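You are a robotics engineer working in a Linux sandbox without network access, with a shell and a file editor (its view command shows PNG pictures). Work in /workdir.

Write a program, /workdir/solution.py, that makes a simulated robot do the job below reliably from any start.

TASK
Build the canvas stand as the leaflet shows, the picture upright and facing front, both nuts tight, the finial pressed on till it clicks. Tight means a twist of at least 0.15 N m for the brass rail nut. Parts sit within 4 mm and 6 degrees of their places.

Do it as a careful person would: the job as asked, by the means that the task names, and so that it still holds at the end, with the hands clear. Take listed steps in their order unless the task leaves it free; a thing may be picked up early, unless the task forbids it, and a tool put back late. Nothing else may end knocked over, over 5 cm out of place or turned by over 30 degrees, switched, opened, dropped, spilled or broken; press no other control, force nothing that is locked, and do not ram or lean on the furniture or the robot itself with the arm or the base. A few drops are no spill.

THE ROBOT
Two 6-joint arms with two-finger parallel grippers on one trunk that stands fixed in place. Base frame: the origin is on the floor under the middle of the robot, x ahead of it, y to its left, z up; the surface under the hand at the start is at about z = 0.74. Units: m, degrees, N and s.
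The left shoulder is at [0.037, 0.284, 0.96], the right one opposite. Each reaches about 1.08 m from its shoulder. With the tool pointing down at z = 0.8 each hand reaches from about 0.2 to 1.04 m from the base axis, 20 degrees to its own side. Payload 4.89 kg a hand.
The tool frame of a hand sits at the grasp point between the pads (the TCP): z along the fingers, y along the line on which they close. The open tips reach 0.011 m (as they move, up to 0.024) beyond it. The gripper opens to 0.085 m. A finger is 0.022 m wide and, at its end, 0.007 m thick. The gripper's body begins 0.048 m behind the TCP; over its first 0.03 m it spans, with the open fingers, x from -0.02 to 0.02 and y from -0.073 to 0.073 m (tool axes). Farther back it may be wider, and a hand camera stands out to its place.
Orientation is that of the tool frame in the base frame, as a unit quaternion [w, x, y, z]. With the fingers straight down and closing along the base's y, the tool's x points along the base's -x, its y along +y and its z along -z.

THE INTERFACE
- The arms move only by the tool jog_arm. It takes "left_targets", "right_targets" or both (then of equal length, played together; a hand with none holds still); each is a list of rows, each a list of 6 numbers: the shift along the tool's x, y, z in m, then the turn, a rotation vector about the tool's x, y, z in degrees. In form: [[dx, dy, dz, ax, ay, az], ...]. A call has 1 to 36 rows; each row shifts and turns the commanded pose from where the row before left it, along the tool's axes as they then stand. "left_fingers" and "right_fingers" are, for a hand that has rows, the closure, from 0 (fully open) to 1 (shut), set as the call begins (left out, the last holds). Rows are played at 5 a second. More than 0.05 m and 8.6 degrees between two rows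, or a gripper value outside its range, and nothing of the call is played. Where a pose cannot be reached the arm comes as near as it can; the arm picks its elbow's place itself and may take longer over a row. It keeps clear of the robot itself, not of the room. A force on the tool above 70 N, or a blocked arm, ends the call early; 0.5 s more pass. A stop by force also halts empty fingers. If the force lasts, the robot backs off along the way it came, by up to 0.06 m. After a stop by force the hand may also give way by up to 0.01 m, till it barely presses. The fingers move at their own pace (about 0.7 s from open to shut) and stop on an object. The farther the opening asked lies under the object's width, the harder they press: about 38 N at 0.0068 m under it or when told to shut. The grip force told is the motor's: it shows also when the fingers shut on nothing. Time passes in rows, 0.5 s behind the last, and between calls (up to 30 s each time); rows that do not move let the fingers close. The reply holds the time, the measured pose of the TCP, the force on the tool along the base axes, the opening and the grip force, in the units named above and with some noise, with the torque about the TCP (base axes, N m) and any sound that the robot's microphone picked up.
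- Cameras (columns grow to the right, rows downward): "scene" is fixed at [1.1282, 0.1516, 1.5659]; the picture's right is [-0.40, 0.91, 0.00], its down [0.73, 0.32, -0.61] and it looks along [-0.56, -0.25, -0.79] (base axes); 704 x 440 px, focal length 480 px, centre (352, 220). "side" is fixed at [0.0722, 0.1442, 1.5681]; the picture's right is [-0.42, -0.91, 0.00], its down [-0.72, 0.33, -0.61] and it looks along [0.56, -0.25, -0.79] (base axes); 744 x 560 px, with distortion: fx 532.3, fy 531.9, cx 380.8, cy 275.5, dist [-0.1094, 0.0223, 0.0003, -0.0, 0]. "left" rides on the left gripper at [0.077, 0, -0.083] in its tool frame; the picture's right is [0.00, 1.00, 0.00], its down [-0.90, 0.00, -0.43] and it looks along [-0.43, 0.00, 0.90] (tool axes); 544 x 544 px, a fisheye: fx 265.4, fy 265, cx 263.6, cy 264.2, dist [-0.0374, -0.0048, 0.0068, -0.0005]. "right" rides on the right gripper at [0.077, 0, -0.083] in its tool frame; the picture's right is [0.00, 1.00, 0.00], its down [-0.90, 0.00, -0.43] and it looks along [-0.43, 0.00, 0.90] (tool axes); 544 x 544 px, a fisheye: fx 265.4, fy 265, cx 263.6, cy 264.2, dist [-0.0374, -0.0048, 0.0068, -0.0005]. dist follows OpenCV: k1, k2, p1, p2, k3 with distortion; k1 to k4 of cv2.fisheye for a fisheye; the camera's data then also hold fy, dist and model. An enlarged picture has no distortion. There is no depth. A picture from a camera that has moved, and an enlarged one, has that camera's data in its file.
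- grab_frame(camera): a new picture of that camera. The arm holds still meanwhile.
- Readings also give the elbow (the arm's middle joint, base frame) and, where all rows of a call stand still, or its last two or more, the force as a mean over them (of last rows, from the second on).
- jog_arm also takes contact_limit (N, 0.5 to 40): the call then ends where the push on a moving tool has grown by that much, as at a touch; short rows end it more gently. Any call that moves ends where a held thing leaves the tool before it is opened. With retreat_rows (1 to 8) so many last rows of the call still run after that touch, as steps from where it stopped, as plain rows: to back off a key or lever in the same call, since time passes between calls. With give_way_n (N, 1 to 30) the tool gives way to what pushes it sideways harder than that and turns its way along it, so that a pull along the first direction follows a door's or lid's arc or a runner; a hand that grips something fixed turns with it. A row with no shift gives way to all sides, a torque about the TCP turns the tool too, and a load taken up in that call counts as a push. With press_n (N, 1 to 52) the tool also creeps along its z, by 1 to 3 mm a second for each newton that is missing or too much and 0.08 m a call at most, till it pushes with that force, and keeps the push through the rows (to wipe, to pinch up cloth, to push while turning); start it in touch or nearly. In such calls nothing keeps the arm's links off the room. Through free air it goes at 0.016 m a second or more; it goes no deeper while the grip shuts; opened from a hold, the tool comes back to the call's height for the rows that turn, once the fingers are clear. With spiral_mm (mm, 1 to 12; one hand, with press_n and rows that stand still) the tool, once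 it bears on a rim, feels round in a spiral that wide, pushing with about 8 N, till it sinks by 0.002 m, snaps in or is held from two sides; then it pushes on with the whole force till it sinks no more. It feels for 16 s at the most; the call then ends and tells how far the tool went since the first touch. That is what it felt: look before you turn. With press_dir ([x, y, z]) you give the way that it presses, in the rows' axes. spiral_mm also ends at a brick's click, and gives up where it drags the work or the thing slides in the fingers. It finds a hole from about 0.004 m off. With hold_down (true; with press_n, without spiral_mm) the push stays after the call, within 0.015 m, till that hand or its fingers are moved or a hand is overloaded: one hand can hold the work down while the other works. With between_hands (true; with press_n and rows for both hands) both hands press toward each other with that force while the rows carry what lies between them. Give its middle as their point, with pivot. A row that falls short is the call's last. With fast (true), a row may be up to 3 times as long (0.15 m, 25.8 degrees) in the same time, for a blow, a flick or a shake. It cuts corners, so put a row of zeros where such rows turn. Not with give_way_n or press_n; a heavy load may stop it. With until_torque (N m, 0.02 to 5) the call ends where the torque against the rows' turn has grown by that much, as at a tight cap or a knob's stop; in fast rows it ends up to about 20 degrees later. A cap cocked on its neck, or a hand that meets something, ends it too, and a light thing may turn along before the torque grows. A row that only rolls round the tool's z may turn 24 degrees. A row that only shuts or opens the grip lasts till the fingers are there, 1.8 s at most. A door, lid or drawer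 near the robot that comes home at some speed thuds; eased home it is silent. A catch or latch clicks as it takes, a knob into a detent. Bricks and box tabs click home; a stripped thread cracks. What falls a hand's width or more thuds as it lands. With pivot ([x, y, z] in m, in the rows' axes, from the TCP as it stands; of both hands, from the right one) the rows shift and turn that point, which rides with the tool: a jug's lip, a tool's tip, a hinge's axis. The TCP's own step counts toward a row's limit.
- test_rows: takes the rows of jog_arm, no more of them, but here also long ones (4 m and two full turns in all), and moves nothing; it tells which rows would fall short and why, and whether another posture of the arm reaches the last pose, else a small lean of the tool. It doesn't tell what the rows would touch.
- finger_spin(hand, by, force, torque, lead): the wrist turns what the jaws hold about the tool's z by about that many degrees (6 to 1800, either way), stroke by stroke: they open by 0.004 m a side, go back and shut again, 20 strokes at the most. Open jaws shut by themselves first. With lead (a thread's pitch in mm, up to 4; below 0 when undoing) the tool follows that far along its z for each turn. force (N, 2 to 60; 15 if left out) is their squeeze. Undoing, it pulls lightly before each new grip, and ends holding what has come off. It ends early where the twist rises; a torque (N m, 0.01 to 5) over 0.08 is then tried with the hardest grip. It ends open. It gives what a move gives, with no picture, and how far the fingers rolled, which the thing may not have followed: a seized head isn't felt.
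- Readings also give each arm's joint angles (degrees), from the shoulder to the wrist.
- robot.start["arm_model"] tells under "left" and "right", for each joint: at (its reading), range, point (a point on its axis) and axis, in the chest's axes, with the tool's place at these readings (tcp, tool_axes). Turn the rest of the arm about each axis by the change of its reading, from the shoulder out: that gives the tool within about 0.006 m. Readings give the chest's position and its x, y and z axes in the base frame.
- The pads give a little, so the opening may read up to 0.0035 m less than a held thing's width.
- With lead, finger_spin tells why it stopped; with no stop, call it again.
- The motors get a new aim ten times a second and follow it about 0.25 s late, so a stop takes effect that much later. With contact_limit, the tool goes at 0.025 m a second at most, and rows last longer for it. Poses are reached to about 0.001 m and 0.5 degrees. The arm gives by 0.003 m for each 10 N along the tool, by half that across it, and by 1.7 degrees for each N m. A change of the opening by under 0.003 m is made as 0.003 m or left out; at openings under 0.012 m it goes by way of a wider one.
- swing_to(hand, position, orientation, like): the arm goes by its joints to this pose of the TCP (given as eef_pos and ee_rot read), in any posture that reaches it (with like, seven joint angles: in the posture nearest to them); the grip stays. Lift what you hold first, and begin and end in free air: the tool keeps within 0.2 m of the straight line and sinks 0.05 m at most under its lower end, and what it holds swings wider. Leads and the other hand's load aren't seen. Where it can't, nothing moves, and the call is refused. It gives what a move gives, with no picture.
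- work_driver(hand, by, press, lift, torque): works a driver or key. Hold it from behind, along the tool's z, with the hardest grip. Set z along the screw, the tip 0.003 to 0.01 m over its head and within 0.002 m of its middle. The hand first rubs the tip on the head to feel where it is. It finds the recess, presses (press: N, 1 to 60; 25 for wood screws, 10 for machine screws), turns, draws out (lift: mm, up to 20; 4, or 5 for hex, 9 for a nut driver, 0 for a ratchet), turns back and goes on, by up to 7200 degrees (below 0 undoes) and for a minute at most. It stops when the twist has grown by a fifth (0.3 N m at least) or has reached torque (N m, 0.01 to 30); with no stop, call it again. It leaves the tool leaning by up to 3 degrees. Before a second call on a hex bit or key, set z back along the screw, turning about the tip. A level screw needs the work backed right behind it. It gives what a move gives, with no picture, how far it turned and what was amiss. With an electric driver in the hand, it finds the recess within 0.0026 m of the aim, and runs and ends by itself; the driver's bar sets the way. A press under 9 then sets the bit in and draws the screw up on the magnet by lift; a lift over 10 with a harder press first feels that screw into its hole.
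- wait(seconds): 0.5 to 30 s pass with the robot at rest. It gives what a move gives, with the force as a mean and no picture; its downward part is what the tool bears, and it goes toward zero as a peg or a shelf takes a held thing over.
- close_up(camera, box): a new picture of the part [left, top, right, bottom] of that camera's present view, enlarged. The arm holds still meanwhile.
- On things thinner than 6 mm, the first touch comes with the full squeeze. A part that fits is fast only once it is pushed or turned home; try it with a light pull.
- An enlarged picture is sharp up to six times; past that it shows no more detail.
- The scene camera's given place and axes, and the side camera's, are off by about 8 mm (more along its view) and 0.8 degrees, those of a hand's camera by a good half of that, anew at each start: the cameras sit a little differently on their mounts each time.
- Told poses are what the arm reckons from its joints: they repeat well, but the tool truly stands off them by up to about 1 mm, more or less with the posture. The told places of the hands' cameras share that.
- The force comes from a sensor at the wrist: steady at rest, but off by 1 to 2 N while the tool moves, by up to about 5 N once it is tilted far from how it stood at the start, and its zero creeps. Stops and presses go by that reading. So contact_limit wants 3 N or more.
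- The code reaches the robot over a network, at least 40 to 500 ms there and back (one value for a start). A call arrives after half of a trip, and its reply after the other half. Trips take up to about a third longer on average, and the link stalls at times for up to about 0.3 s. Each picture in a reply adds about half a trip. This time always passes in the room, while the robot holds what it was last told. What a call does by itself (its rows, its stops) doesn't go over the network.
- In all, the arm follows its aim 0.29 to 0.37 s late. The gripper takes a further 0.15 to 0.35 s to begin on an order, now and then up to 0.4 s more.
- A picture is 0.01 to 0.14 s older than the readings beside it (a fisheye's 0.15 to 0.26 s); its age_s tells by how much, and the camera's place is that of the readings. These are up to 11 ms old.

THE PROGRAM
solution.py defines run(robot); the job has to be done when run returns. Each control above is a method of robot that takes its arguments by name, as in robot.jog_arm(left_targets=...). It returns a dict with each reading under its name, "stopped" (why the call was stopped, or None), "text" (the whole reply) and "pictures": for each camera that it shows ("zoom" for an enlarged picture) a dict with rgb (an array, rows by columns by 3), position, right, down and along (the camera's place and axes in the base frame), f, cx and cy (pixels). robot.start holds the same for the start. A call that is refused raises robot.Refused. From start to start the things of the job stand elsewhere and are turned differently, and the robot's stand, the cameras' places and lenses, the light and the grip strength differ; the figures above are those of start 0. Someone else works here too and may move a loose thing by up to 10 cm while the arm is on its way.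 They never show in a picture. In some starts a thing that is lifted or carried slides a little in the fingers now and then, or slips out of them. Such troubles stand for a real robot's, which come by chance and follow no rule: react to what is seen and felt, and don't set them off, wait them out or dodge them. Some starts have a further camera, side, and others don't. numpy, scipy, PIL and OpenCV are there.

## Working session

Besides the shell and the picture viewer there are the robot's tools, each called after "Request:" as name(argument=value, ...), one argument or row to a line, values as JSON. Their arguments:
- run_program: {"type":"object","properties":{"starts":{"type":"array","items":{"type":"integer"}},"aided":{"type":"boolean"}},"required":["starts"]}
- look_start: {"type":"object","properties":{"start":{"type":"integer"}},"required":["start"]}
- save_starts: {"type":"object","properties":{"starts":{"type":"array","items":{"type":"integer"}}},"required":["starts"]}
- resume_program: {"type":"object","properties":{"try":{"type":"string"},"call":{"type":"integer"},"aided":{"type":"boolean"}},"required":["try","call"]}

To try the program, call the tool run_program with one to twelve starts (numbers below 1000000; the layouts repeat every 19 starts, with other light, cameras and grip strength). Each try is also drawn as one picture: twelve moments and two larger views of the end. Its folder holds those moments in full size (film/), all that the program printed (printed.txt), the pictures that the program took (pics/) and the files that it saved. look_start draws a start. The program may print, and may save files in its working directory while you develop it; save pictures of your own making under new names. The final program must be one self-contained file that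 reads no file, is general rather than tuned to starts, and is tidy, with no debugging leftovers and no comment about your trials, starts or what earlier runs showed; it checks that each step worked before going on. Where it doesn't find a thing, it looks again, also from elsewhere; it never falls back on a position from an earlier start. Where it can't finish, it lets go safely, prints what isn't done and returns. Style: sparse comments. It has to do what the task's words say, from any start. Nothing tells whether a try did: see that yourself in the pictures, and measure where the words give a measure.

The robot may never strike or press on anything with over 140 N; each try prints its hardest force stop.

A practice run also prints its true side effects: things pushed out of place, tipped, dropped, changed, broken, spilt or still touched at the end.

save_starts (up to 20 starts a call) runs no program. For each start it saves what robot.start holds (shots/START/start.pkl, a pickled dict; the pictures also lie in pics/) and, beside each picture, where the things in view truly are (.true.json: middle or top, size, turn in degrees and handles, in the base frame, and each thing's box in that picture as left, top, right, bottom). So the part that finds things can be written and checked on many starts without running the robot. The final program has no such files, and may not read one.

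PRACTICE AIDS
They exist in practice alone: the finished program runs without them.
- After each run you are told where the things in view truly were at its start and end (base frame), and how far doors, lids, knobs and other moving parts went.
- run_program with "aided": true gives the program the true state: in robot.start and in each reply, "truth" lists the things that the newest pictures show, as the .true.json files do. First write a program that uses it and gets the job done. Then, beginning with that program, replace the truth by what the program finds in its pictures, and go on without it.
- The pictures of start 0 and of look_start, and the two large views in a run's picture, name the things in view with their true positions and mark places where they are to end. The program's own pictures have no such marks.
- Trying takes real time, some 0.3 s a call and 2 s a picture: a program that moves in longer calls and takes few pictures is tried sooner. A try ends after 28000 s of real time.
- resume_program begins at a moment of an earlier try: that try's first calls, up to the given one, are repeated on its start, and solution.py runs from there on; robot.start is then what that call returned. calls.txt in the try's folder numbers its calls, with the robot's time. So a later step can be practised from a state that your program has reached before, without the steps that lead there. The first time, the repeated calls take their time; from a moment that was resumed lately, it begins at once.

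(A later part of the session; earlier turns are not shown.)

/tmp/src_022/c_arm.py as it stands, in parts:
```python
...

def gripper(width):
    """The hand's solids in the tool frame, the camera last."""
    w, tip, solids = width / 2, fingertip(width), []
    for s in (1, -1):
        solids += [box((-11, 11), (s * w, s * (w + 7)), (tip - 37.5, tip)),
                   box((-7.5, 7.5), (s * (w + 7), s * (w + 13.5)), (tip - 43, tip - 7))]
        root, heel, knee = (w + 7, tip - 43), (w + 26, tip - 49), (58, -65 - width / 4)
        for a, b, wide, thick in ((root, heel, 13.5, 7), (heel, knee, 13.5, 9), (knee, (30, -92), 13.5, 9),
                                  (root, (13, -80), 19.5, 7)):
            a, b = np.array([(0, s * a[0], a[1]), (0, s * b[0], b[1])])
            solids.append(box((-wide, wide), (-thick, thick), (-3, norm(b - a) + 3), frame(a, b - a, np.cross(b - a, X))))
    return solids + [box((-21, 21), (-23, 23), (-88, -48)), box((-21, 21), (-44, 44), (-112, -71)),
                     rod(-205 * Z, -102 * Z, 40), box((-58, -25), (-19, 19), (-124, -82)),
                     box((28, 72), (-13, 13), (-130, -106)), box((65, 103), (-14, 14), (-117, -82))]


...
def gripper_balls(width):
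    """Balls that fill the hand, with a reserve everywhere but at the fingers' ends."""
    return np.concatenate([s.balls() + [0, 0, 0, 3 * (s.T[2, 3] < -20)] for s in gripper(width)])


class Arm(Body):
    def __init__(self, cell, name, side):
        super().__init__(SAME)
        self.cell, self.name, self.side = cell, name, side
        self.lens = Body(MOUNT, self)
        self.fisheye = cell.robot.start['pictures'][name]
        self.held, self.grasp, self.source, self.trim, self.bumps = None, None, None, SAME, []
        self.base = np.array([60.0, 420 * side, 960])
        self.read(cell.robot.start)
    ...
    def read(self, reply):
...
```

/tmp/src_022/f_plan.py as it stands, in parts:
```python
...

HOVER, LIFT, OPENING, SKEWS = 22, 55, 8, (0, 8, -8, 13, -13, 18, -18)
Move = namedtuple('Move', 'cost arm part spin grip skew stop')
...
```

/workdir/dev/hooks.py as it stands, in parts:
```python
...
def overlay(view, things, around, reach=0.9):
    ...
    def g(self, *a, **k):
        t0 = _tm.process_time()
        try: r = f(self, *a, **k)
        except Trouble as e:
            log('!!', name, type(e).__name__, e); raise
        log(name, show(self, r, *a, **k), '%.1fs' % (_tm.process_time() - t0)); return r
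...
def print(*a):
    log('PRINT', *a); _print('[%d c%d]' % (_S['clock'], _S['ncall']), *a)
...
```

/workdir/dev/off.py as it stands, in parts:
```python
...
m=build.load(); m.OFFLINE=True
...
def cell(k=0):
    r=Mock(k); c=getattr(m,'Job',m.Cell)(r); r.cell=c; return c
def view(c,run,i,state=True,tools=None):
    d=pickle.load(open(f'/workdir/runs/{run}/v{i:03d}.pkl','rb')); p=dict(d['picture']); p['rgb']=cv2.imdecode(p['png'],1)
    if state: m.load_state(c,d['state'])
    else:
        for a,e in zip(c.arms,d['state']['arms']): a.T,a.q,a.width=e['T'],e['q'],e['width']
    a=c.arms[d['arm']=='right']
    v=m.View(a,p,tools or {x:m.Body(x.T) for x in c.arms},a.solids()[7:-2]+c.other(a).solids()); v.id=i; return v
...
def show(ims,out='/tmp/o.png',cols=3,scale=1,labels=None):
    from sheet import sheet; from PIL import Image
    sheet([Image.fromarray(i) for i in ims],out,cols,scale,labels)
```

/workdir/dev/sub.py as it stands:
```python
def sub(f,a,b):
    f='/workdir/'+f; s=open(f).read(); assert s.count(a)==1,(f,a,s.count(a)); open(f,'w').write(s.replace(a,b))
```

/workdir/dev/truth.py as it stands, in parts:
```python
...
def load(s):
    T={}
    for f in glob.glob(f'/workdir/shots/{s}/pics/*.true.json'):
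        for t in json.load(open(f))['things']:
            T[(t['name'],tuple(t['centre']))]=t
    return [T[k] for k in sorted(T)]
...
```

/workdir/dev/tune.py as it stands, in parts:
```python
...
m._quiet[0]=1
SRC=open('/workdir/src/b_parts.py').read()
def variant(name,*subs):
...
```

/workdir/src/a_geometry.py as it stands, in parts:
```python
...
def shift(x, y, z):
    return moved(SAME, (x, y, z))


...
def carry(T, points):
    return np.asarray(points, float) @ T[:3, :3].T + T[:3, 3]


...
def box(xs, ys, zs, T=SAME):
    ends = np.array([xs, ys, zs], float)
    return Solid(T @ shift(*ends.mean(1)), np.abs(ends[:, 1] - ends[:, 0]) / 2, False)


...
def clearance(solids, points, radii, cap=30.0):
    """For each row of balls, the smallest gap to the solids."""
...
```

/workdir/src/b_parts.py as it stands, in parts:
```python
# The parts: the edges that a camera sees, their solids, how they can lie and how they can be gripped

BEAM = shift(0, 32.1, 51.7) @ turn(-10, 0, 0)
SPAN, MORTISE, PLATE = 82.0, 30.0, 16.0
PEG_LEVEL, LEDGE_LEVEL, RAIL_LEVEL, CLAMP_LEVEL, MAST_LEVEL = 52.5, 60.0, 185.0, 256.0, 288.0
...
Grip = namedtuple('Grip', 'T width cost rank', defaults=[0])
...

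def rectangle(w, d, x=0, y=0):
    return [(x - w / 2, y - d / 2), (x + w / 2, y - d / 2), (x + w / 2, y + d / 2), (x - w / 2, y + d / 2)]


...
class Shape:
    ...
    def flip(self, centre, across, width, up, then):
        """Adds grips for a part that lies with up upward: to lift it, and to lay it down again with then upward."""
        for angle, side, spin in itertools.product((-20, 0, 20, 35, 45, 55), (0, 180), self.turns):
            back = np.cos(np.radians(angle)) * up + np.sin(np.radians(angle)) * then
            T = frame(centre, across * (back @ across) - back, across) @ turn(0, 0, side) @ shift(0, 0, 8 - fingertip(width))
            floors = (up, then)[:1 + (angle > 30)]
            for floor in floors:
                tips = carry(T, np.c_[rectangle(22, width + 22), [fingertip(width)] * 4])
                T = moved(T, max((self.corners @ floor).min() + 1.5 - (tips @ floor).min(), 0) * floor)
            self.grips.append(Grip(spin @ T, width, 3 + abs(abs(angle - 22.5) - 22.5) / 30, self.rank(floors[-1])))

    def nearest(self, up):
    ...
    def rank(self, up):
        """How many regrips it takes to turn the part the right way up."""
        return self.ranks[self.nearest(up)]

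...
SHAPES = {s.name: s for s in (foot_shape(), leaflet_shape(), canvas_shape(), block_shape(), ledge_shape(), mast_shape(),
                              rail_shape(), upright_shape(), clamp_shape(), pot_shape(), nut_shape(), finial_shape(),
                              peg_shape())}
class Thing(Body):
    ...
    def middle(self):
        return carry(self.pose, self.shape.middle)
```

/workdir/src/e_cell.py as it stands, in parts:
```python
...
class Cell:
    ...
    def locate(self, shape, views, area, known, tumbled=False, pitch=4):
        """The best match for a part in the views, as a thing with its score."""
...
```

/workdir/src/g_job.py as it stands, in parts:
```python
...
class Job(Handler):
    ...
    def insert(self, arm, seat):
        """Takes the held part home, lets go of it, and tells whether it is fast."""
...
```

```bash
cd /workdir && cat dev/hooks.py dev/fuzz.py dev/off.py dev/plan_test.py dev/sub.py dev/build.py dev/res.py
```

```text
# ---- dev hooks (not in the final program)
import pickle as _pk, time as _tm, os as _os, traceback as _tb
np.set_printoptions(precision=1, suppress=True, linewidth=220)
_LOG = open('log.txt', 'w') if not globals().get('OFFLINE') else None
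_S = dict(clock=0, nv=0, nf=0, ncall=0, cell=None, t0=_tm.time())
def log(*a):
    t = '%6.1f c%d ' % (_S['clock'], _S['ncall']) + ' '.join(str(x) for x in a)
    if _LOG: _LOG.write(t + '\n'); _LOG.flush()
    else: __import__("builtins").print(t)
def tname(b):
    return b.shape.name if hasattr(b, 'shape') else getattr(b, 'name', 'lens' if isinstance(b.parent, Arm) else 'tool')
def dump_state(c):
    def ref(p): return ('arm', p.name) if isinstance(p, Arm) else ('table',) if p is c.table else ('thing', c.things.index(p))
    return dict(slack=c.slack, fisheye=[{k: v for k, v in a.fisheye.items() if k != 'rgb'} for a in c.arms], table=c.table.T, mat=tuple(c.mat), clutter=[tuple(s) for s in c.clutter],
                things=[dict(name=t.shape.name, T=t.T, parent=ref(t.parent), up=t.up, level=t.level, seat=t.seat and 1 + c.seats.index(t.seat)) for t in c.things],
                arms=[dict(T=a.T, q=a.q, width=a.width, lens=a.lens.T, trim=a.trim, grasp=a.grasp and tuple(a.grasp)) for a in c.arms])
def load_state(c, d, arms=True):
    c.table.T = d['table']; c.mat = Solid(*d['mat']); c.clutter = [Solid(*s) for s in d['clutter']]
    c.things = [Thing(SHAPES[t['name']], t['T'], c.table) for t in d['things']]
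    c.foot = c.things[0] if c.things else None; c.slack = d.get('slack', c.slack); c.seats = leaflet_steps(c.foot) if c.foot else []
    for a, e in zip(c.arms, d['arms']):
        a.lens.T = e['lens']; a.grasp = e['grasp'] and Grip(*e['grasp']); a.held = None
        if arms: a.T, a.q, a.width, a.trim = e['T'], e['q'], e['width'], e['trim']
    for t, e in zip(c.things, d['things']):
        p = e['parent']; t.up, t.level = e['up'], e['level']
        if p[0] == 'arm': t.parent = c.arms[p[1] == 'right']; t.parent.held = t
        if p[0] == 'thing': t.parent = c.things[p[1]]
        if e['seat']:
            t.seat = c.seats[e['seat'] - 1]; t.seat.part = t
def overlay(view, things, around, reach=0.9):
    im = cv2.resize(view.raw, None, fx=1.5, fy=1.5, interpolation=cv2.INTER_CUBIC)
    for t in things:
        e = view.visible(t, around)
        if len(e) < 1: continue
        m = view.match(t.chain(view.tools)[-1][1], e, reach)
        for uv, g in zip(view.project(m.points), m.good):
            cv2.circle(im, tuple(int(((x + .5) * 1.5 - .5) * 8) for x in uv), 11, (0, 255, 0) if g else (255, 0, 60), -1, 16, 3)
    return im
def save_jpg(name, im): cv2.imwrite(name, im[..., ::-1], [1, 88])
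_vi = View.__init__
def _vinit(self, arm, picture, tools, hands):
    _vi(self, arm, picture, tools, hands); self.raw = np.ascontiguousarray(picture['rgb']); self.id = _S['nv']; _S['nv'] += 1; _S['ncall'] += 1
    if _LOG:
        d = {k: v for k, v in picture.items() if k != 'rgb'}; d['png'] = cv2.imencode('.png', self.raw)[1]
        _pk.dump(dict(picture=d, arm=arm.name, state=dump_state(arm.cell)), open('v%03d.pkl' % self.id, 'wb'))
        log('view', self.id, arm.name, 'f', self.f, 'eye', self.camera[:3, 3], 'faint %.1f' % self.faint, 'cam-tcp', offset(arm.T, self.told)[:3])
View.__init__ = _vinit
_fit = fit; _quiet = [0]
def fit(views, things, knobs, around, *a, **k):
    t0 = _tm.process_time(); before = [kn.body.T for kn in knobs]; r = _fit(views, things, knobs, around, *a, **k)
    if not _quiet[0]:
        log('fit', _S['nf'], 'views', [v.id for v in views], ' '.join('%s(%.2f %.2f %d)' % (tname(t), *r[t]) for t in things), '%.1fs' % (_tm.process_time() - t0))
        log('      ', ' '.join('%s%s' % (tname(kn.body), np.array2string(kn.value(), precision=2, floatmode='fixed', sign='+').replace(' ', ',')) for kn in knobs))
        if _LOG:
            for v in views: save_jpg('f%03d_%03d.jpg' % (_S['nf'], v.id), overlay(v, things, around))
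        _S['nf'] += 1
    return r
_loc = Cell.locate
def _locate(self, shape, views, area, known, *a, **k):
    t0 = _tm.process_time(); _quiet[0] += 1
    try: t, s = _loc(self, shape, views, area, known, *a, **k)
    finally: _quiet[0] -= 1
    log('locate', shape.name, [v.id for v in views], '(%.2f %.2f %d)' % tuple(s), t and t.middle, t and t.pose[:3, 0].round(2).tolist(), t and t.up, '%.1fs' % (_tm.process_time() - t0))
    return t, s
Cell.locate = _locate
_call = Cell.call
def _ccall(self, tool, **k):
    _S['cell'] = self; r = _call(self, tool, **k)
    if tool == 'close_up':
        if 'heard' in r['text']: log('   close_up', r['text'][-200:])
        return r
    _S['clock'] = r['clock']; _S['ncall'] += 1
    h = k.get('hand') or ('left' if 'left_targets' in k else 'right'); a = self.arms[h == 'right']
    rows = np.array(k.get(h + '_targets', [[0] * 6])); extra = {x: y for x, y in k.items() if 'targets' not in x}
    tail = [l for l in r['text'].split('\n') if not l.startswith(('left_', 'right_', 'chest', 'clock')) and 'joints allow a turn' not in l]
    log('  ', tool, h[0], len(rows), 'd', rows[:, :3].sum(0) * 1000, extra or '', '->', a.T[:3, 3], 'F', a.force, 'M', r[h + '_wrist_torque'], 'w %.1f/%.0f' % (a.width, a.squeeze),
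        ' '.join(tail).replace('the force on the tool changed by as much as was asked; the commanded pose now lies on the row\'s line, as far along as the tool got', 'TOUCH'))
    return r
Cell.call = _ccall
def wrap(cls, name, show=lambda self, r, *a, **k: ''):
    f = getattr(cls, name)
    def g(self, *a, **k):
        t0 = _tm.process_time()
        try: r = f(self, *a, **k)
        except Trouble as e:
            log('!!', name, type(e).__name__, e); raise
        log(name, show(self, r, *a, **k), '%.1fs' % (_tm.process_time() - t0)); return r
    setattr(cls, name, g)
wrap(Cell, 'vantage', lambda s, r, *a, **k: '%s %s' % (r[0].name, r[1].round()))
wrap(Arm, 'route', lambda s, r, *a, **k: '%s %d legs' % (s.name, len(r)))
wrap(Cell, 'find_mat', lambda s, r, *a, **k: '%s %s' % (s.mat.T[:3, 3], s.mat.half))

def _mv(s, mv, *a, **k):
    P = mv.part.pose @ mv.spin @ mv.grip.T
    return '%s %s cost %.1f w %.0f at %s z %s cam %s skew %d stop %s' % (mv.part.shape.name, mv.arm.name, mv.cost, mv.grip.width, mv.grip.T[:3, 3], P[:3, 2], P[:3, 0], mv.skew, mv.stop is not None and mv.stop[:3, 3])
wrap(Planner, 'plan', _mv)
def _rel(s, r, arm, seat, *a, **k):
    return '%s seat->part ' % (r,) + np.array2string(offset(seat.pose, arm.held.pose), precision=2) + ' slid %s foot %s' % (offset(arm.grasp.T, inv(arm.held.T)), s.foot.T[:3, 3])
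wrap(Job, 'measure', _rel)
wrap(Job, 'find_on_seat', lambda s, r, seat, part, *a: '%s %s seat->part %s holds %s' % (part.shape.name, r, np.array2string(offset(seat.pose, part.pose), precision=2), seat.holds(part, 3)))
wrap(Job, 'regrip', _mv)
wrap(Job, 'review', lambda s, r: str([x.shape.name for x in r]) + ''.join('\n   %-8s seat %s foot %s' % (x.shape.name, offset(x.pose, x.part.pose), offset(s.foot.pose @ x.nominal, x.part.pose)) for x in s.seats))
for _n in ('grasp', 'set_down', 'thread', 'sight', 'refind', 'find_stand', 'unload', 'approach', 'orient', 'recover'): wrap(Job, _n)
for _n in ('screw', 'click'): wrap(Job, _n, lambda s, r, *a: str(r))
wrap(Arm, 'travel', lambda s, r, *a, **k: s.name)
_refit = refit
def refit(views, knobs, around, *a):
    t0 = _tm.process_time(); _quiet[0] += 1; t = knobs[0].body; before = t.T
    try: r = _refit(views, knobs, around, *a)
    finally: _quiet[0] -= 1
    log('refit', _S['nf'], 'views', [v.id for v in views], '%s(%.2f %.2f %d)' % (tname(t), *r), 'by', offset(before @ knobs[0].pivot, t.T @ knobs[0].pivot), '%.1fs' % (_tm.process_time() - t0))
    if _LOG and (not sure(r) or len(knobs) == 1):
        for v in views: save_jpg('f%03d_%03d.jpg' % (_S['nf'], v.id), overlay(v, [t], around))
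    _S['nf'] += 1
    return r
_step = Job.step
def _jstep(self, seat):
    k = self.seats.index(seat)
    if seat.part: return
    if k >= globals().get('UPTO', 99): raise Trouble('dev stop')
    if k == 0: mark(self, 0)
    _step(self, seat); mark(self, k + 1)
Job.step = _jstep
_build = Job.build
def _jbuild(self):
    try: _build(self)
    except Trouble: raise
    except Exception: log(_tb.format_exc()); _print('EXC', _tb.format_exc()[-300:]); raise
Job.build = _jbuild
_print = print
def print(*a):
    log('PRINT', *a); _print('[%d c%d]' % (_S['clock'], _S['ncall']), *a)
def mark(c, name):
    _pk.dump(dict(dump_state(c), call=_S['ncall']), open('state_%s.pkl' % name, 'wb')); log('== MARK', name, 'call', _S['ncall'])
def resumed(robot, blob):
    import base64, types
    d = _pk.loads(base64.b64decode(blob)); _S['ncall'] = d['call']
    start = dict(robot.start); start['pictures'] = {n: dict(f, rgb=np.zeros((544, 544, 3), np.uint8)) for n, f in zip(('left', 'right'), d['fisheye'])}
    class R:
        def __getattr__(s, n): return start if n == 'start' else getattr(robot, n)
    c = Job(R()); load_state(c, d); return c

_pic = picture
def picture(view, canvas):
    r = _pic(view, canvas); log('picture', view.id, r); return r

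_run = run
def run(robot):
    global Job
    try:
        if 'BLOB' in globals():
            c = resumed(robot, BLOB); c.survey = lambda: None
            globals()['leaflet_steps'] = lambda foot: c.seats
            Job = lambda robot: c
        _run(robot)
    except Exception as e:
        log(_tb.format_exc()); _print('EXC', repr(e))
    _print(_S['clock'], 'calls', _S['ncall'], 'cpu %.0f wall %.0f' % (_tm.process_time(), _tm.time() - _S['t0']))
"""control-flow fuzz with stubbed vision"""
import sys; sys.path.insert(0,'/workdir/dev')
from off import *
import random, traceback
k,seed,p=int(sys.argv[1]),int(sys.argv[2]),float(sys.argv[3]); rnd=random.Random(seed)
L=[]; m.log=lambda *a:L.append(' '.join(map(str,a)))
class R(Mock):
    class Refused(Exception): pass
    def jog_arm(s,**kw):
        c=s.cell; s.r['stopped']=None; s.r['text']=''
        for a in c.arms:
            if a.name+'_targets' not in kw: continue
            rows=kw[a.name+'_targets']
            if 'contact_limit' in kw:
                if a.held and getattr(c,'cur',None):
                    seat=c.cur; T=a.T; n=0
                    for r in rows:
                        T2=T@m.twist(np.array(r)*np.repeat([1000,1],3)); P=(T2@a.held.T)[:3,3]
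                        near=m.norm(P-seat.pose[:3,3])<20
                        if near and (seat.pose[:3,3]-P)@seat.inward<-0.5 or (m.carry(T2@a.held.T,a.held.shape.corners)[:,2].min()<739): 
                            s.r['stopped']='touch'
                            if seat.shape.name=='finial' and near and rnd.random()>3*p: s.r['text']='heard: snap'
                            break
                        T=T2; n+=1
                    rows=rows[:n] or [[0]*6]
                if rnd.random()<p: rows=rows[:max(1,len(rows)//2)]; s.r['stopped']='touch'
            kw[a.name+'_targets']=rows
        Mock.jog_arm(s,**kw)
        for a in c.arms:
            if a.name+'_fingers' in kw:
                w=85.5*(1-kw[a.name+'_fingers']); closing=w<a.width-3
                grip=closing and sys._getframe().f_back and any(f.name=='grasp' for f in traceback.extract_stack()) and abs(a.width-w-15)<1.5 and rnd.random()>p
                s.r[a.name+'_gripper_width']=(w+7*grip)/1000; s.r[a.name+'_grasp_force']=30.*grip
            elif a.held and rnd.random()<p/5: s.r[a.name+'_gripper_width']=0.0
        return s.r
    def wait(s,**k): return s.r
    def finger_spin(s,hand,**k):
        s.r['stopped']='the twist at the wrist rose to the torque asked for' if rnd.random()<.35 else None; return s.r
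r=R(k); c=m.Job(r); r.cell=c; from_truth(c,k)
if not any(t.shape.name=='block' for t in c.things):
    cv=[t for t in c.things if t.shape.name=='canvas'][0]; c.things.append(m.Thing(m.SHAPES['block'],cv.T@m.shift(0,0,-8),c.table))
c.mat=m.box((-338,338),(-157,157),(-1,1),m.shift(c.foot.T[0,3],c.foot.T[1,3]+42,0)@m.turn(0,0,180))
c.clutter[0]=m.box((-230,300),(110,350),(0,270),c.things[1].T); c.fence(); c.slack=np.array([.5,.5,.5,.06,.06,.06])
home={id(t):(t.shape,t.T.copy()) for t in c.things}
class V:
    id=0
    def __init__(s,arm,tools): s.arm,s.tools,s.told=arm,tools,arm.T; s.camera=arm.lens.pose
    def visible(s,t,a): return [0]*rnd.choice([0,30,60])
    def prepare(s,k): pass
def look(self,*targets):
    tools={a:m.Body(a.T) for a in self.arms}
    for a,pts in targets: a.window(pts)
    return [V(a,tools) for a,_ in targets]
m.Cell.look=look
def sc(): return m.Score(np.float64(.3),np.float64(.1),np.int64(10)) if rnd.random()<p else m.Score(np.float64(.8),np.float64(.8),np.int64(90))
def fit(views,things,knobs,around,*a):
    for kn in knobs: kn.value()
    return {t:sc() for t in things}
def refit(views,knobs,around,starts=()):
    kn=knobs[0]; s=sc()
    if m.sure(s) and kn.body.parent is c.foot and rnd.random()>p: kn.body.T=kn.start
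    return s
m.fit,m.refit=fit,refit; m.spot=lambda views,knob,known,span=3:knob.body.T; m.picture=lambda v,cv:(rnd.random()<.6,rnd.random()<.5 or True)
def locate(self,shape,views,area,known,rests=None,pitch=4):
    if shape.name=='foot': return m.Thing(shape,self.foot.T,self.table),sc()
    for sh,T in home.values():
        if sh is shape and not any(t.shape is shape and m.norm(t.middle-m.carry(self.table.T@T,shape.middle))<10 for t in known): return m.Thing(shape,T,self.table),sc()
    return None,m.Score(0,0,0)
m.Cell.locate=locate
c.survey=lambda:None
_st=m._step
def step(self,seat): self.cur=seat; t=time.time(); _st(self,seat); print('  done',seat.shape.name,'%.0fs'%(time.time()-t),flush=True)
m.Job.step=step
m.Job=lambda robot:c
m._print=lambda *a:print('  ',*a,flush=True)
m._run(r)
open('/tmp/fuzz%d.log'%seed,'w').write('\n'.join(L))
"""offline helpers: m = module with hooks; mock robot"""
import sys,pickle,os,numpy as np,cv2,time; sys.tracebacklimit=6
sys.path.insert(0,'/workdir/dev')
import build,truth
m=build.load(); m.OFFLINE=True
exec(compile(open('/workdir/dev/hooks.py').read(),'dev/hooks.py','exec'),m.__dict__)
for f in ('hooks2',):
    if os.path.exists(f'/workdir/dev/{f}.py'): exec(compile(open(f'/workdir/dev/{f}.py').read(),f,'exec'),m.__dict__)
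from scipy.spatial.transform import Rotation as Rot
class Mock:
    def __init__(s,k=0): s.start=truth.start(k); s.r=dict(s.start); s.r.update(stopped=None,text='',clock=0); s.rows=0
    def jog_arm(s,**k):
        for a in s.cell.arms:
            if a.name+'_targets' not in k: continue
            T=a.T@m.inv(a.trim); rows=k[a.name+'_targets']; assert 1<=len(rows)<=36
            for r in rows:
                r=np.array(r,float); assert m.norm(r[:3])<=.05 and m.norm(r[3:])<=8.6,r
                T=T@m.twist(r*np.repeat([1000,1],3))
            q=a.solve(T)[0]
            if np.isfinite(q).all(): s.r[a.name+'_joint angles']=np.insert(q,2,0)
            s.r[a.name+'_eef_pos']=T[:3,3]/1000; s.r[a.name+'_ee_rot']=np.roll(Rot.from_matrix(T[:3,:3]).as_quat(),1)
            s.r['clock']+=len(rows)*.2+.8
            if a.name+'_fingers' in k: s.r[a.name+'_gripper_width']=.0855*(1-k[a.name+'_fingers'])
        return s.r
def cell(k=0):
    r=Mock(k); c=getattr(m,'Job',m.Cell)(r); r.cell=c; return c
def view(c,run,i,state=True,tools=None):
    d=pickle.load(open(f'/workdir/runs/{run}/v{i:03d}.pkl','rb')); p=dict(d['picture']); p['rgb']=cv2.imdecode(p['png'],1)
    if state: m.load_state(c,d['state'])
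    else:
        for a,e in zip(c.arms,d['state']['arms']): a.T,a.q,a.width=e['T'],e['q'],e['width']
    a=c.arms[d['arm']=='right']
    v=m.View(a,p,tools or {x:m.Body(x.T) for x in c.arms},a.solids()[7:-2]+c.other(a).solids()); v.id=i; return v
def from_truth(c,k):
    c.things=[]; L=truth.load(k); out=[]
    foot=[t for t in L if t['name']=='easel foot'][0]
    L.sort(key=lambda t:(t is not foot,t['name']!='leaflet',abs(t['centre'][1]-foot['centre'][1])))
    nl=0
    for t in L:
        n=t['name'].split()[-1]; s=m.SHAPES[n]; x,y=np.array(t['centre'][:2])*1000
        if n=='leaflet':
            nl+=1
            if nl>1: continue
        T=m.shift(x,y,0)@m.turn(0,0,t['yaw'])
        if n in('upright','mast'): T=T@m.shift(0,0,s.corners[:,1].max())@m.turn(-90,0,0)@m.shift(*-s.middle)
        else: T=T@s.rests[0]
        c.things.append(m.Thing(s,T,c.table))
    c.foot=c.things[0]; lf=c.things[1].T
    fx,fy=c.foot.T[:2,3]
    c.mat=m.box((-360,360),(-175,175),(-1,1),m.shift(fx,fy+50,0)@m.turn(0,0,180))
    return c
def show(ims,out='/tmp/o.png',cols=3,scale=1,labels=None):
    from sheet import sheet; from PIL import Image
    sheet([Image.fromarray(i) for i in ims],out,cols,scale,labels)
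import sys; sys.path.insert(0,'/workdir/dev')
from off import *
m.log=lambda *a:None
def describe(mv):
    g=mv.grip; P=mv.part.pose@mv.spin@g.T
    return '%s%.1f%s'%(mv.arm.name[0].upper(),mv.cost,'s%d'%mv.skew if mv.skew else '')
def one(k,verbose=False):
    r=Mock(k); c=m.Planner(r); r.cell=c; from_truth(c,k)
    if not any(t.shape.name=='block' for t in c.things):
        cv=[t for t in c.things if t.shape.name=='canvas'][0]; c.things.append(m.Thing(m.SHAPES['block'],cv.T@m.shift(0,0,-8),c.table))
    c.mat=m.box((-338,338),(-157,157),(-1,1),m.shift(c.foot.T[0,3],c.foot.T[1,3]+42,0)@m.turn(0,0,180))
    c.clutter[0]=m.box((-230,300),(110,350),(0,270),c.things[1].T); c.fence()
    seats=m.leaflet_steps(c.foot); out=[]; t0=time.time()
    for s in seats:
        parts=[t for t in c.things if t.shape is s.shape and not t.seat]; txt=s.shape.name[:3]+':'
        for _ in range(3):
            try: mv=c.plan(s,parts,[])
            except m.Trouble as e: txt+='FAIL'; mv=None; break
            txt+=describe(mv)
            if verbose:
                P=mv.part.pose@mv.spin@mv.grip.T; E=(s.pose if mv.stop is None else mv.stop)@mv.grip.T
                print(s.shape.name,describe(mv),'w',mv.grip.width,'at',mv.grip.T[:3,3],'pick z',P[:3,2].round(2).tolist(),'cam',P[:3,0].round(1).tolist(),'| end z',E[:3,2].round(2).tolist(),'cam',E[:3,0].round(1).tolist(),E[:3,3],mv.arm.solve(E)[0].round())
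            if mv.stop is None: break
            txt+='>'; mv.part.put(mv.stop,c.table); mv.part.settle()
        p=mv.part if mv else parts[0]; p.put(s.pose,c.foot); p.seat=s; s.part=p; out.append(txt)
    print(k,' '.join(out),'%.0fs'%(time.time()-t0),flush=True)
if __name__=='__main__':
    ks=[int(a) for a in sys.argv[1:] if a!='v']
    for k in ks: one(k,'v' in sys.argv)
def setup(k,upto):
    r=Mock(k); c=m.Planner(r); r.cell=c; from_truth(c,k)
    c.mat=m.box((-338,338),(-157,157),(-1,1),m.shift(c.foot.T[0,3],c.foot.T[1,3]+42,0)@m.turn(0,0,180))
    c.clutter[0]=m.box((-230,300),(110,350),(0,270),c.things[1].T); c.fence()
    seats=m.leaflet_steps(c.foot)
    for s in seats[:upto]:
        p=[t for t in c.things if t.shape is s.shape and not t.seat][0]; p.put(s.pose,c.foot); p.seat=s; s.part=p
    return c,seats
def why(c,part,pose,G,out=m.Z,reach=50,top=3):
    tools=pose@np.array([g.T for g in G]); res=[]
    named=[(n,[s]) for n,s in zip(('robot','neck','wall'),m.ROBOT)]+[('clutter%d'%i,[s.at(c.table.T)]) for i,s in enumerate(c.clutter)]+[(t.shape.name,t.solids()) for t in c.things if t is not part]+[('table',[c.top(12)])]
    for a in c.arms:
        o=c.other(a); nm=named+[('other',o.bulk(o.rest)[:7])]; allS=[s for _,ss in nm for s in ss]; rows=[]
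        for g,T in zip(G,tools):
            stops=[(m.moved(T,d*out),0) for d in np.linspace(0,reach,3)]+[(T@m.shift(0,0,-d),m.OPENING) for d in (0,20,45,70)]
            q=a.solve(np.array([s for s,_ in stops]))
            b=m.gripper_balls(g.width)
            if not np.isfinite(q).all() or (m.carry(T,b[:,:3])[:,2]-b[:,3]).min()<740: continue
            gp=[a.room(qq,m.gripper_balls(g.width+e),allS)[0] for qq,(_,e) in zip(q,stops)]; k=int(np.argmin(gp))
            rows.append((gp[k],k,g,q[k],stops[k][1],T))
        rows.sort(key=lambda r:-r[0]); print('  ',a.name,len(rows),'in reach')
        for gp,k,g,q,e,T in rows[:top]:
            bl=min((a.room(q,m.gripper_balls(g.width+e),ss)[0],n) for n,ss in [('self',[])]+nm)
            print('      %.1f stop %d'%(gp,k),bl[1],'w',g.width,g.T[:3,3].round(),'z',T[:3,2].round(1).tolist())
def sub(f,a,b):
    f='/workdir/'+f; s=open(f).read(); assert s.count(a)==1,(f,a,s.count(a)); open(f,'w').write(s.replace(a,b))
import glob,sys,os
os.chdir('/workdir')
def core(): return '\n\n'.join(open(f).read().rstrip()+'\n' for f in sorted(glob.glob('src/*.py')))
def load():
    import types
    m=types.ModuleType('sol'); sys.modules['sol']=m
    for f in sorted(glob.glob('src/*.py')): exec(compile(open(f).read(),f,'exec'),m.__dict__)
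    return m
if __name__=='__main__':
    s=core()
    for f in sys.argv[1:]: s+='\n\n'+(open(f).read() if os.path.exists(f) else f)+'\n'
    open('solution.py','w').write(s); print(len(s.splitlines()),'lines')
"""res.py RUN MARK UPTO [test file]: builds solution.py to resume from a mark"""
import sys,base64,pickle,subprocess
run,mk,upto=sys.argv[1:4]; b=open(f'/workdir/runs/{run}/state_{mk}.pkl','rb').read()
subprocess.run(['python3','/workdir/dev/build.py','dev/hooks.py','BLOB=%r\nUPTO=%s'%(base64.b64encode(b).decode(),upto)]+sys.argv[4:])
print('resume',run,'call',pickle.loads(b)['call'])
```

```bash
cd /workdir && cat /tmp/t3.py /tmp/t6.py; cat dev/truth.py | head -60; ls runs | tail -20; ls shots | head -50
```

```text
import sys,glob; sys.path.insert(0,'/workdir/dev')
from off import *
lg=m.log; m.log=lambda *a:(lg(*a) if a[0] in('locate',) else None)
for run in sys.argv[1:]:
    ids=(12,13,14,15)
    c=cell(0); view(c,run,12); c.things=c.things[:2]
    vs=[view(c,run,i,False) for i in ids]; ov=view(c,run,1,False)
    c.find_mat(ov); print(c.mat.T[:3,3],c.mat.half)
    c.confirm=lambda t,v,tu:(print('confirm'),(t,m.Score(0,0,0)))[1]
    area=m.Solid(c.mat.T,c.mat.half+[70,70,0],False)
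    t=time.time(); c.gather(vs,area); print(run,c.missing(),time.time()-t)
    c.gather([ov],area)
import sys,glob; sys.path.insert(0,'/workdir/dev')
from off import *
lg=m.log; m.log=lambda *a:(lg(*a) if a[0] in('locate',) else None)
for run,name,ids,p in (('022_start108','nut',(103,104),(690,77)),('022_start107','nut',(98,99),(503,54)),('022_start115','upright',(36,37),(830,-145)),
   ('021_start99','ledge',(72,73),(380,-130)),('021_start99','finial',(72,73),(450,-30)),('021_start100','peg',(63,64),(720,-150)),('021_start100','mast',(135,136),(450,-40)),('022_start129','canvas',(149,150),(250,-200))):
    c=cell(0); view(c,run,ids[0]); 
    cand=[t for t in c.things if t.shape.name==name and not t.seat]; lost=min(cand,key=lambda t:m.norm(t.middle[:2]-p)); c.things.remove(lost)
    if name=='finial': c.things=[t for t in c.things if t.shape.name!='ledge']
    vs=[view(c,run,i,False) for i in ids]
    c.locate(m.SHAPES[name],vs,m.box((-140,140),(-140,140),(-1,1),m.shift(*p,0)),c.things,True)
import json,glob,pickle
def load(s):
    T={}
    for f in glob.glob(f'/workdir/shots/{s}/pics/*.true.json'):
        for t in json.load(open(f))['things']:
            T[(t['name'],tuple(t['centre']))]=t
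    return [T[k] for k in sorted(T)]
def start(s): return pickle.load(open(f'/workdir/shots/{s}/start.pkl','rb'))
020_start36
020_start60
021_start100
021_start101
021_start95
021_start96
021_start97
021_start99
022_start103
022_start104
022_start106
022_start107
022_start108
022_start109
022_start111
022_start112
022_start113
022_start115
022_start120
022_start129
0
1
10
1000
11
12
13
14
16
17
18
19
2
20
21
3
33
34
36
4
5
5003
53
6
7
72
8
9
```

```bash
cd /workdir && cat > /tmp/t7.py <<'EOF'
import sys,glob; sys.path.insert(0,'/workdir/dev')
from off import *
lg=m.log; m.log=lambda *a:(lg(*a) if a[0] in('locate',) else None)
run,name,ids,p='022_start108','nut',(103,104),(690,77)
c=cell(0); view(c,run,ids[0])
for t in c.things: print(t.shape.name,t.middle,bool(t.seat),type(t.parent).__name__)
EOF
python3 /tmp/t7.py 2>&1 | tail -20; grep -n '!!\|PRINT' runs/022_start108/log.txt | head -8
```

```text
foot [653.2  -0.1 767.4] False Body
leaflet [ 650.  -240.8  863. ] False Body
ledge [653.3 -26.7 833.5] True Thing
mast [893.3 -16.3 745.5] False Body
rail [654.2 -62.1 951.7] True Thing
upright [571.7 -46.4 865.5] True Thing
upright [736.4 -43.6 865.6] True Thing
clamp [505.5 151.2 752.3] False Body
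pot [366.1  80.3 764.6] False Body
nut [691.7 129.5 747.4] False Body
nut [714.2   7.7 974.8] False Body
finial [432.4 127.9 751.1] False Body
peg [735.9 -28.2 814.9] True Thing
peg [572.  -32.  814.8] True Thing
canvas [357.6 -81.9 837.8] False Body
block [357.6 -81.8 755.8] False Body
735: 590.4 c283 !! travel Slipped the part left the fingers
736: 590.4 c283 !! approach Slipped the part left the fingers
737: 590.4 c283 PRINT Setback: the part left the fingers
1093: 929.2 c405 !! travel Slipped the part left the fingers
1094: 929.2 c405 !! approach Slipped the part left the fingers
1095: 929.2 c405 PRINT Setback: the part left the fingers
1337:1145.0 c480 !! route NoWay no free way for the right arm
1338:1145.0 c480 !! travel NoWay no free way for the right arm
```

```bash
cd /workdir && cat > /tmp/t7.py <<'EOF'
import sys,glob; sys.path.insert(0,'/workdir/dev')
from off import *
lg=m.log; m.log=lambda *a:(lg(*a) if a[0] in('locate',) else None)
run,name,ids,p='022_start108','nut',(103,104),(714,8)
c=cell(0); view(c,run,ids[0])
lost=max([t for t in c.things if t.shape.name=='nut'],key=lambda t:t.middle[2]); c.things.remove(lost)
vs=[view(c,run,i,False) for i in ids]
t,s=c.locate(m.SHAPES[name],vs,m.box((-140,140),(-140,140),(-1,1),m.shift(*p,0)),c.things,True)
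print(t.perched, t.T)
show([m.overlay(v,[t],c.things) for v in vs],cols=2)
EOF
python3 /tmp/t7.py 2>&1 | tail -20
```

```text
   0.0 c3 locate nut [103, 104] (0.79 0.71 108) [691.2  78.7 763.6] [-1.0, -0.05, -0.0] [ 0.3 -0.3 -0.9] 4.2s
True [[ -1.   -0.    0.  691.2]
 [ -0.    1.   -0.   78.9]
 [ -0.   -0.   -1.   31.2]
 [  0.    0.    0.    1. ]]
```

```bash
cd /workdir && grep -n "firm\|finish(" /tmp/src_022/*.py | head -30; diff /tmp/src_022/g_job.py src/g_job.py | head -80
```

```text
/tmp/src_022/b_parts.py:85:    def finish(self, *ups, firm=1):
/tmp/src_022/b_parts.py:86:        """ups are the directions that may point up when the part lies loose; it is laid down in the first firm ways."""
/tmp/src_022/b_parts.py:87:        self.firm = firm
/tmp/src_022/b_parts.py:111:    return s.finish(Z)
/tmp/src_022/b_parts.py:132:    return s.finish(Y, X, firm=2)
/tmp/src_022/b_parts.py:136:    return bar_shape('mast', 11, 6, 280, MAST_LEVEL, (17, 7), 3, 298, (222, 240, 260, 150, 100, 55)).finish(Y, X, firm=2)
/tmp/src_022/b_parts.py:152:    return s.finish(Z, X, firm=2)
/tmp/src_022/b_parts.py:164:    return s.finish(Z)
/tmp/src_022/b_parts.py:175:    return s.finish(Z)
/tmp/src_022/b_parts.py:187:    return s.finish(Z, X, -Z)
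/tmp/src_022/b_parts.py:197:    s.finish(Z)
/tmp/src_022/b_parts.py:206:    return s.finish(Z)
/tmp/src_022/b_parts.py:216:    return s.finish(Z)
/tmp/src_022/b_parts.py:226:    return s.finish(Z, X)
/tmp/src_022/b_parts.py:236:    return s.finish(Z, X)
/tmp/src_022/b_parts.py:248:    s.finish(Z)
/tmp/src_022/f_plan.py:132:        poses = moved(twist(np.pad(rng.uniform(0, 360, (count, 1)), ((0, 0), (5, 0)))) @ rng.choice(shape.rests[:shape.firm], count),
/tmp/src_022/g_job.py:64:        firm, sliding = (Knob(part, sigma, inv(part.T) @ shift(0, 0, 10)) for sigma in (FIRM, SLIDING))
/tmp/src_022/g_job.py:65:        share, kept = fit(views, [part], [firm, *knobs], self.things)[part].share, part.T
/tmp/src_022/g_job.py:68:            return Knob(part, FIRM, firm.pivot)
/tmp/src_022/g_job.py:69:        part.T = kept if share > 0.4 else firm.start
/tmp/src_022/g_job.py:70:        return firm
8,11d7
< def ball(centre, radius):
<     return centre + radius * np.r_[np.eye(3), -np.eye(3)]
< 
< 
30,31c26,27
<             start = spot(views, knob, [t for t in self.things if t is not part], 4)
<             if not plain(refit(views, [knob], self.things, [start])):
---
>             views[0].prepare([t for t in self.things if t is not part])
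>             if not plain(refit(views, [knob], self.things, [spot(views, knob, 4)])):
```

```bash
cd /workdir && cat > /tmp/t8.py <<'EOF'
import sys,glob; sys.path.insert(0,'/workdir/dev')
from off import *
for n,s in m.SHAPES.items():
    print(n,len(s.grips),[sum(g.rank==k for g in s.grips) for k in range(3)],s.ranks,len(s.edges))
EOF
python3 /tmp/t8.py 2>&1 | tail -20
```

```text
foot 0 [0, 0, 0] [0] 510
leaflet 0 [0, 0, 0] [0] 216
canvas 40 [40, 0, 0] [0] 192
block 0 [0, 0, 0] [0] 96
ledge 120 [36, 48, 36] [0, 1, 1, 2, 2, 2] 486
mast 336 [336, 0, 0] [0, 0] 244
rail 170 [110, 36, 24] [0, 1, 2] 280
upright 280 [280, 0, 0] [0, 0] 328
clamp 116 [44, 48, 24] [0, 1, 1, 1, 1, 2] 424
pot 768 [336, 288, 144] [0, 1, 2] 288
nut 696 [264, 288, 144] [0, 1, 2] 232
finial 696 [264, 288, 144] [0, 1, 2] 312
peg 336 [336, 0, 0] [0, 0] 328
```

```bash
cd /workdir && cat > /tmp/e1.py <<'EOF'
import sys; sys.path.insert(0,'/workdir/dev')
from sub import sub
s=open('/workdir/src/c_arm.py').read()
i,j=s.index('def gripper(width)'),s.index('class Arm(Body)')
blk=s[i:j]; open('/workdir/src/c_arm.py','w').write(s[:i]+s[j:])
sub('src/b_parts.py','def rectangle(',blk+'def rectangle(')
sub('src/b_parts.py',"# The parts: the edges that a camera sees, their solids, how they can lie and how they can be gripped",
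 "# The hand and the parts: the edges that a camera sees, their solids, how they can lie and how they can be gripped")
sub('src/b_parts.py','''        for angle, side, spin in itertools.product((-20, 0, 20, 35, 45, 55), (0, 180), self.turns):
''','''        hand = gripper_balls(width + OPENING)
        for angle, side in itertools.product((-20, 0, 20, 35, 45, 55), (0, 180)):
''')
sub('src/b_parts.py','''            self.grips.append(Grip(spin @ T, width, 3 + abs(abs(angle - 22.5) - 22.5) / 30, self.rank(floors[-1])))
''','''            if clearance(self.solids, carry(T, hand[None, :, :3]), hand[:, 3])[0] > 1:
                cost = 3 + min(abs(angle), abs(angle - 45)) / 30
                self.grips += [Grip(spin @ T, width, cost, self.rank(floors[-1])) for spin in self.turns]
''')
sub('src/b_parts.py','SPAN, MORTISE, PLATE = 82.0, 30.0, 16.0','SPAN, MORTISE, PLATE, OPENING = 82.0, 30.0, 16.0, 8')
sub('src/f_plan.py','HOVER, LIFT, OPENING, SKEWS = 22, 55, 8, (0','HOVER, LIFT, SKEWS = 22, 55, (0')
EOF
python3 /tmp/e1.py && cat > /tmp/t8.py <<'EOF'
import sys,glob; sys.path.insert(0,'/workdir/dev')
from off import *
for n,s in m.SHAPES.items():
    print(n,len(s.grips),[sum(g.rank==k for g in s.grips) for k in range(3)],s.ranks,len(s.edges))
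    # which rests does each flip grip clear
    for k,r in enumerate(s.rests):
        ok=[]
        for g in s.grips:
            b=m.gripper_balls(g.width); T=r@g.T
            if (m.carry(T,b[:,:3])[:,2]-b[:,3]).min()>=0: ok.append(g.rank)
        if s.grips: print('    rest',r[2,:3].round(2),'rank',s.ranks[k],'grips by rank',[ok.count(i) for i in range(3)])
EOF
python3 /tmp/t8.py 2>&1 | tail -60
```

```text
foot 0 [0, 0, 0] [0] 510
leaflet 0 [0, 0, 0] [0] 216
canvas 40 [40, 0, 0] [0] 192
    rest [0. 0. 1.] rank 0 grips by rank [40, 0, 0]
block 0 [0, 0, 0] [0] 96
ledge 92 [32, 24, 36] [0, 1, 1, 2, 2, 2] 486
    rest [0. 0. 1.] rank 0 grips by rank [32, 0, 0]
    rest [1. 0. 0.] rank 1 grips by rank [19, 12, 18]
    rest [-1.  0.  0.] rank 1 grips by rank [19, 12, 18]
    rest [ 0.  -0.1 -1. ] rank 2 grips by rank [0, 10, 12]
    rest [0. 1. 0.] rank 2 grips by rank [0, 0, 12]
    rest [ 0. -1.  0.] rank 2 grips by rank [0, 12, 12]
mast 336 [336, 0, 0] [0, 0] 244
    rest [0. 1. 0.] rank 0 grips by rank [84, 0, 0]
    rest [1. 0. 0.] rank 0 grips by rank [84, 0, 0]
rail 150 [110, 16, 24] [0, 1, 2] 280
    rest [0. 0. 1.] rank 0 grips by rank [108, 0, 0]
    rest [1. 0. 0.] rank 1 grips by rank [60, 8, 12]
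    rest [0. 1. 0.] rank 2 grips by rank [0, 8, 12]
upright 280 [280, 0, 0] [0, 0] 328
    rest [0. 1. 0.] rank 0 grips by rank [70, 0, 0]
    rest [1. 0. 0.] rank 0 grips by rank [70, 0, 0]
clamp 116 [44, 48, 24] [0, 1, 1, 1, 1, 2] 424
    rest [0. 0. 1.] rank 0 grips by rank [40, 0, 0]
    rest [1. 0. 0.] rank 1 grips by rank [6, 11, 2]
    rest [-1.  0.  0.] rank 1 grips by rank [6, 11, 2]
    rest [0. 1. 0.] rank 1 grips by rank [6, 11, 2]
    rest [ 0. -1.  0.] rank 1 grips by rank [6, 11, 2]
    rest [ 0.  0. -1.] rank 2 grips by rank [0, 20, 24]
pot 768 [336, 288, 144] [0, 1, 2] 288
    rest [0. 0. 1.] rank 0 grips by rank [312, 24, 0]
    rest [1. 0. 0.] rank 1 grips by rank [16, 33, 0]
    rest [ 0.  0. -1.] rank 2 grips by rank [0, 144, 144]
nut 696 [264, 288, 144] [0, 1, 2] 232
    rest [0. 0. 1.] rank 0 grips by rank [240, 0, 0]
    rest [1. 0. 0.] rank 1 grips by rank [5, 11, 0]
    rest [ 0.  0. -1.] rank 2 grips by rank [0, 120, 144]
finial 696 [264, 288, 144] [0, 1, 2] 312
    rest [0. 0. 1.] rank 0 grips by rank [240, 0, 0]
    rest [1. 0. 0.] rank 1 grips by rank [5, 11, 0]
    rest [ 0.  0. -1.] rank 2 grips by rank [0, 120, 144]
peg 336 [336, 0, 0] [0, 0] 328
    rest [0. 0. 1.] rank 0 grips by rank [72, 0, 0]
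    rest [1. 0. 0.] rank 0 grips by rank [13, 0, 0]
```

```bash
cd /workdir && ls shots/10/pics; python3 - <<'EOF' | tail -30
import sys; sys.path.insert(0,'dev')
import truth
for t in truth.load(10): print(t['name'],[round(x*1000) for x in t['centre']],t['yaw'])
EOF
```

```text
000_left.json
000_left.png
000_left.true.json
000_right.json
000_right.png
000_right.true.json
000_scene.json
000_scene.png
000_scene.true.json
000_side.json
000_side.png
000_side.true.json
blue dipper pot [384, 21, 765] -106.0
brass rail nut [699, 7, 747] 120.0
brass rail nut [759, 42, 747] -80.0
canvas clamp [394, -102, 752] -145.0
canvas ledge [505, -110, 751] -90.0
easel foot [700, -120, 767] -180.0
easel mast [946, -75, 746] -179.0
easel top rail [1029, -136, 747] -99.0
easel upright [862, -113, 747] -178.0
easel upright [900, -105, 747] -180.0
leaflet [655, -539, 873] 0.0
leaflet [699, -337, 873] -179.0
ledge peg [493, 60, 758] -49.0
ledge peg [559, -66, 758] 143.0
little sunset canvas [414, -262, 838] 105.0
mast finial [583, 40, 752] 74.0
```

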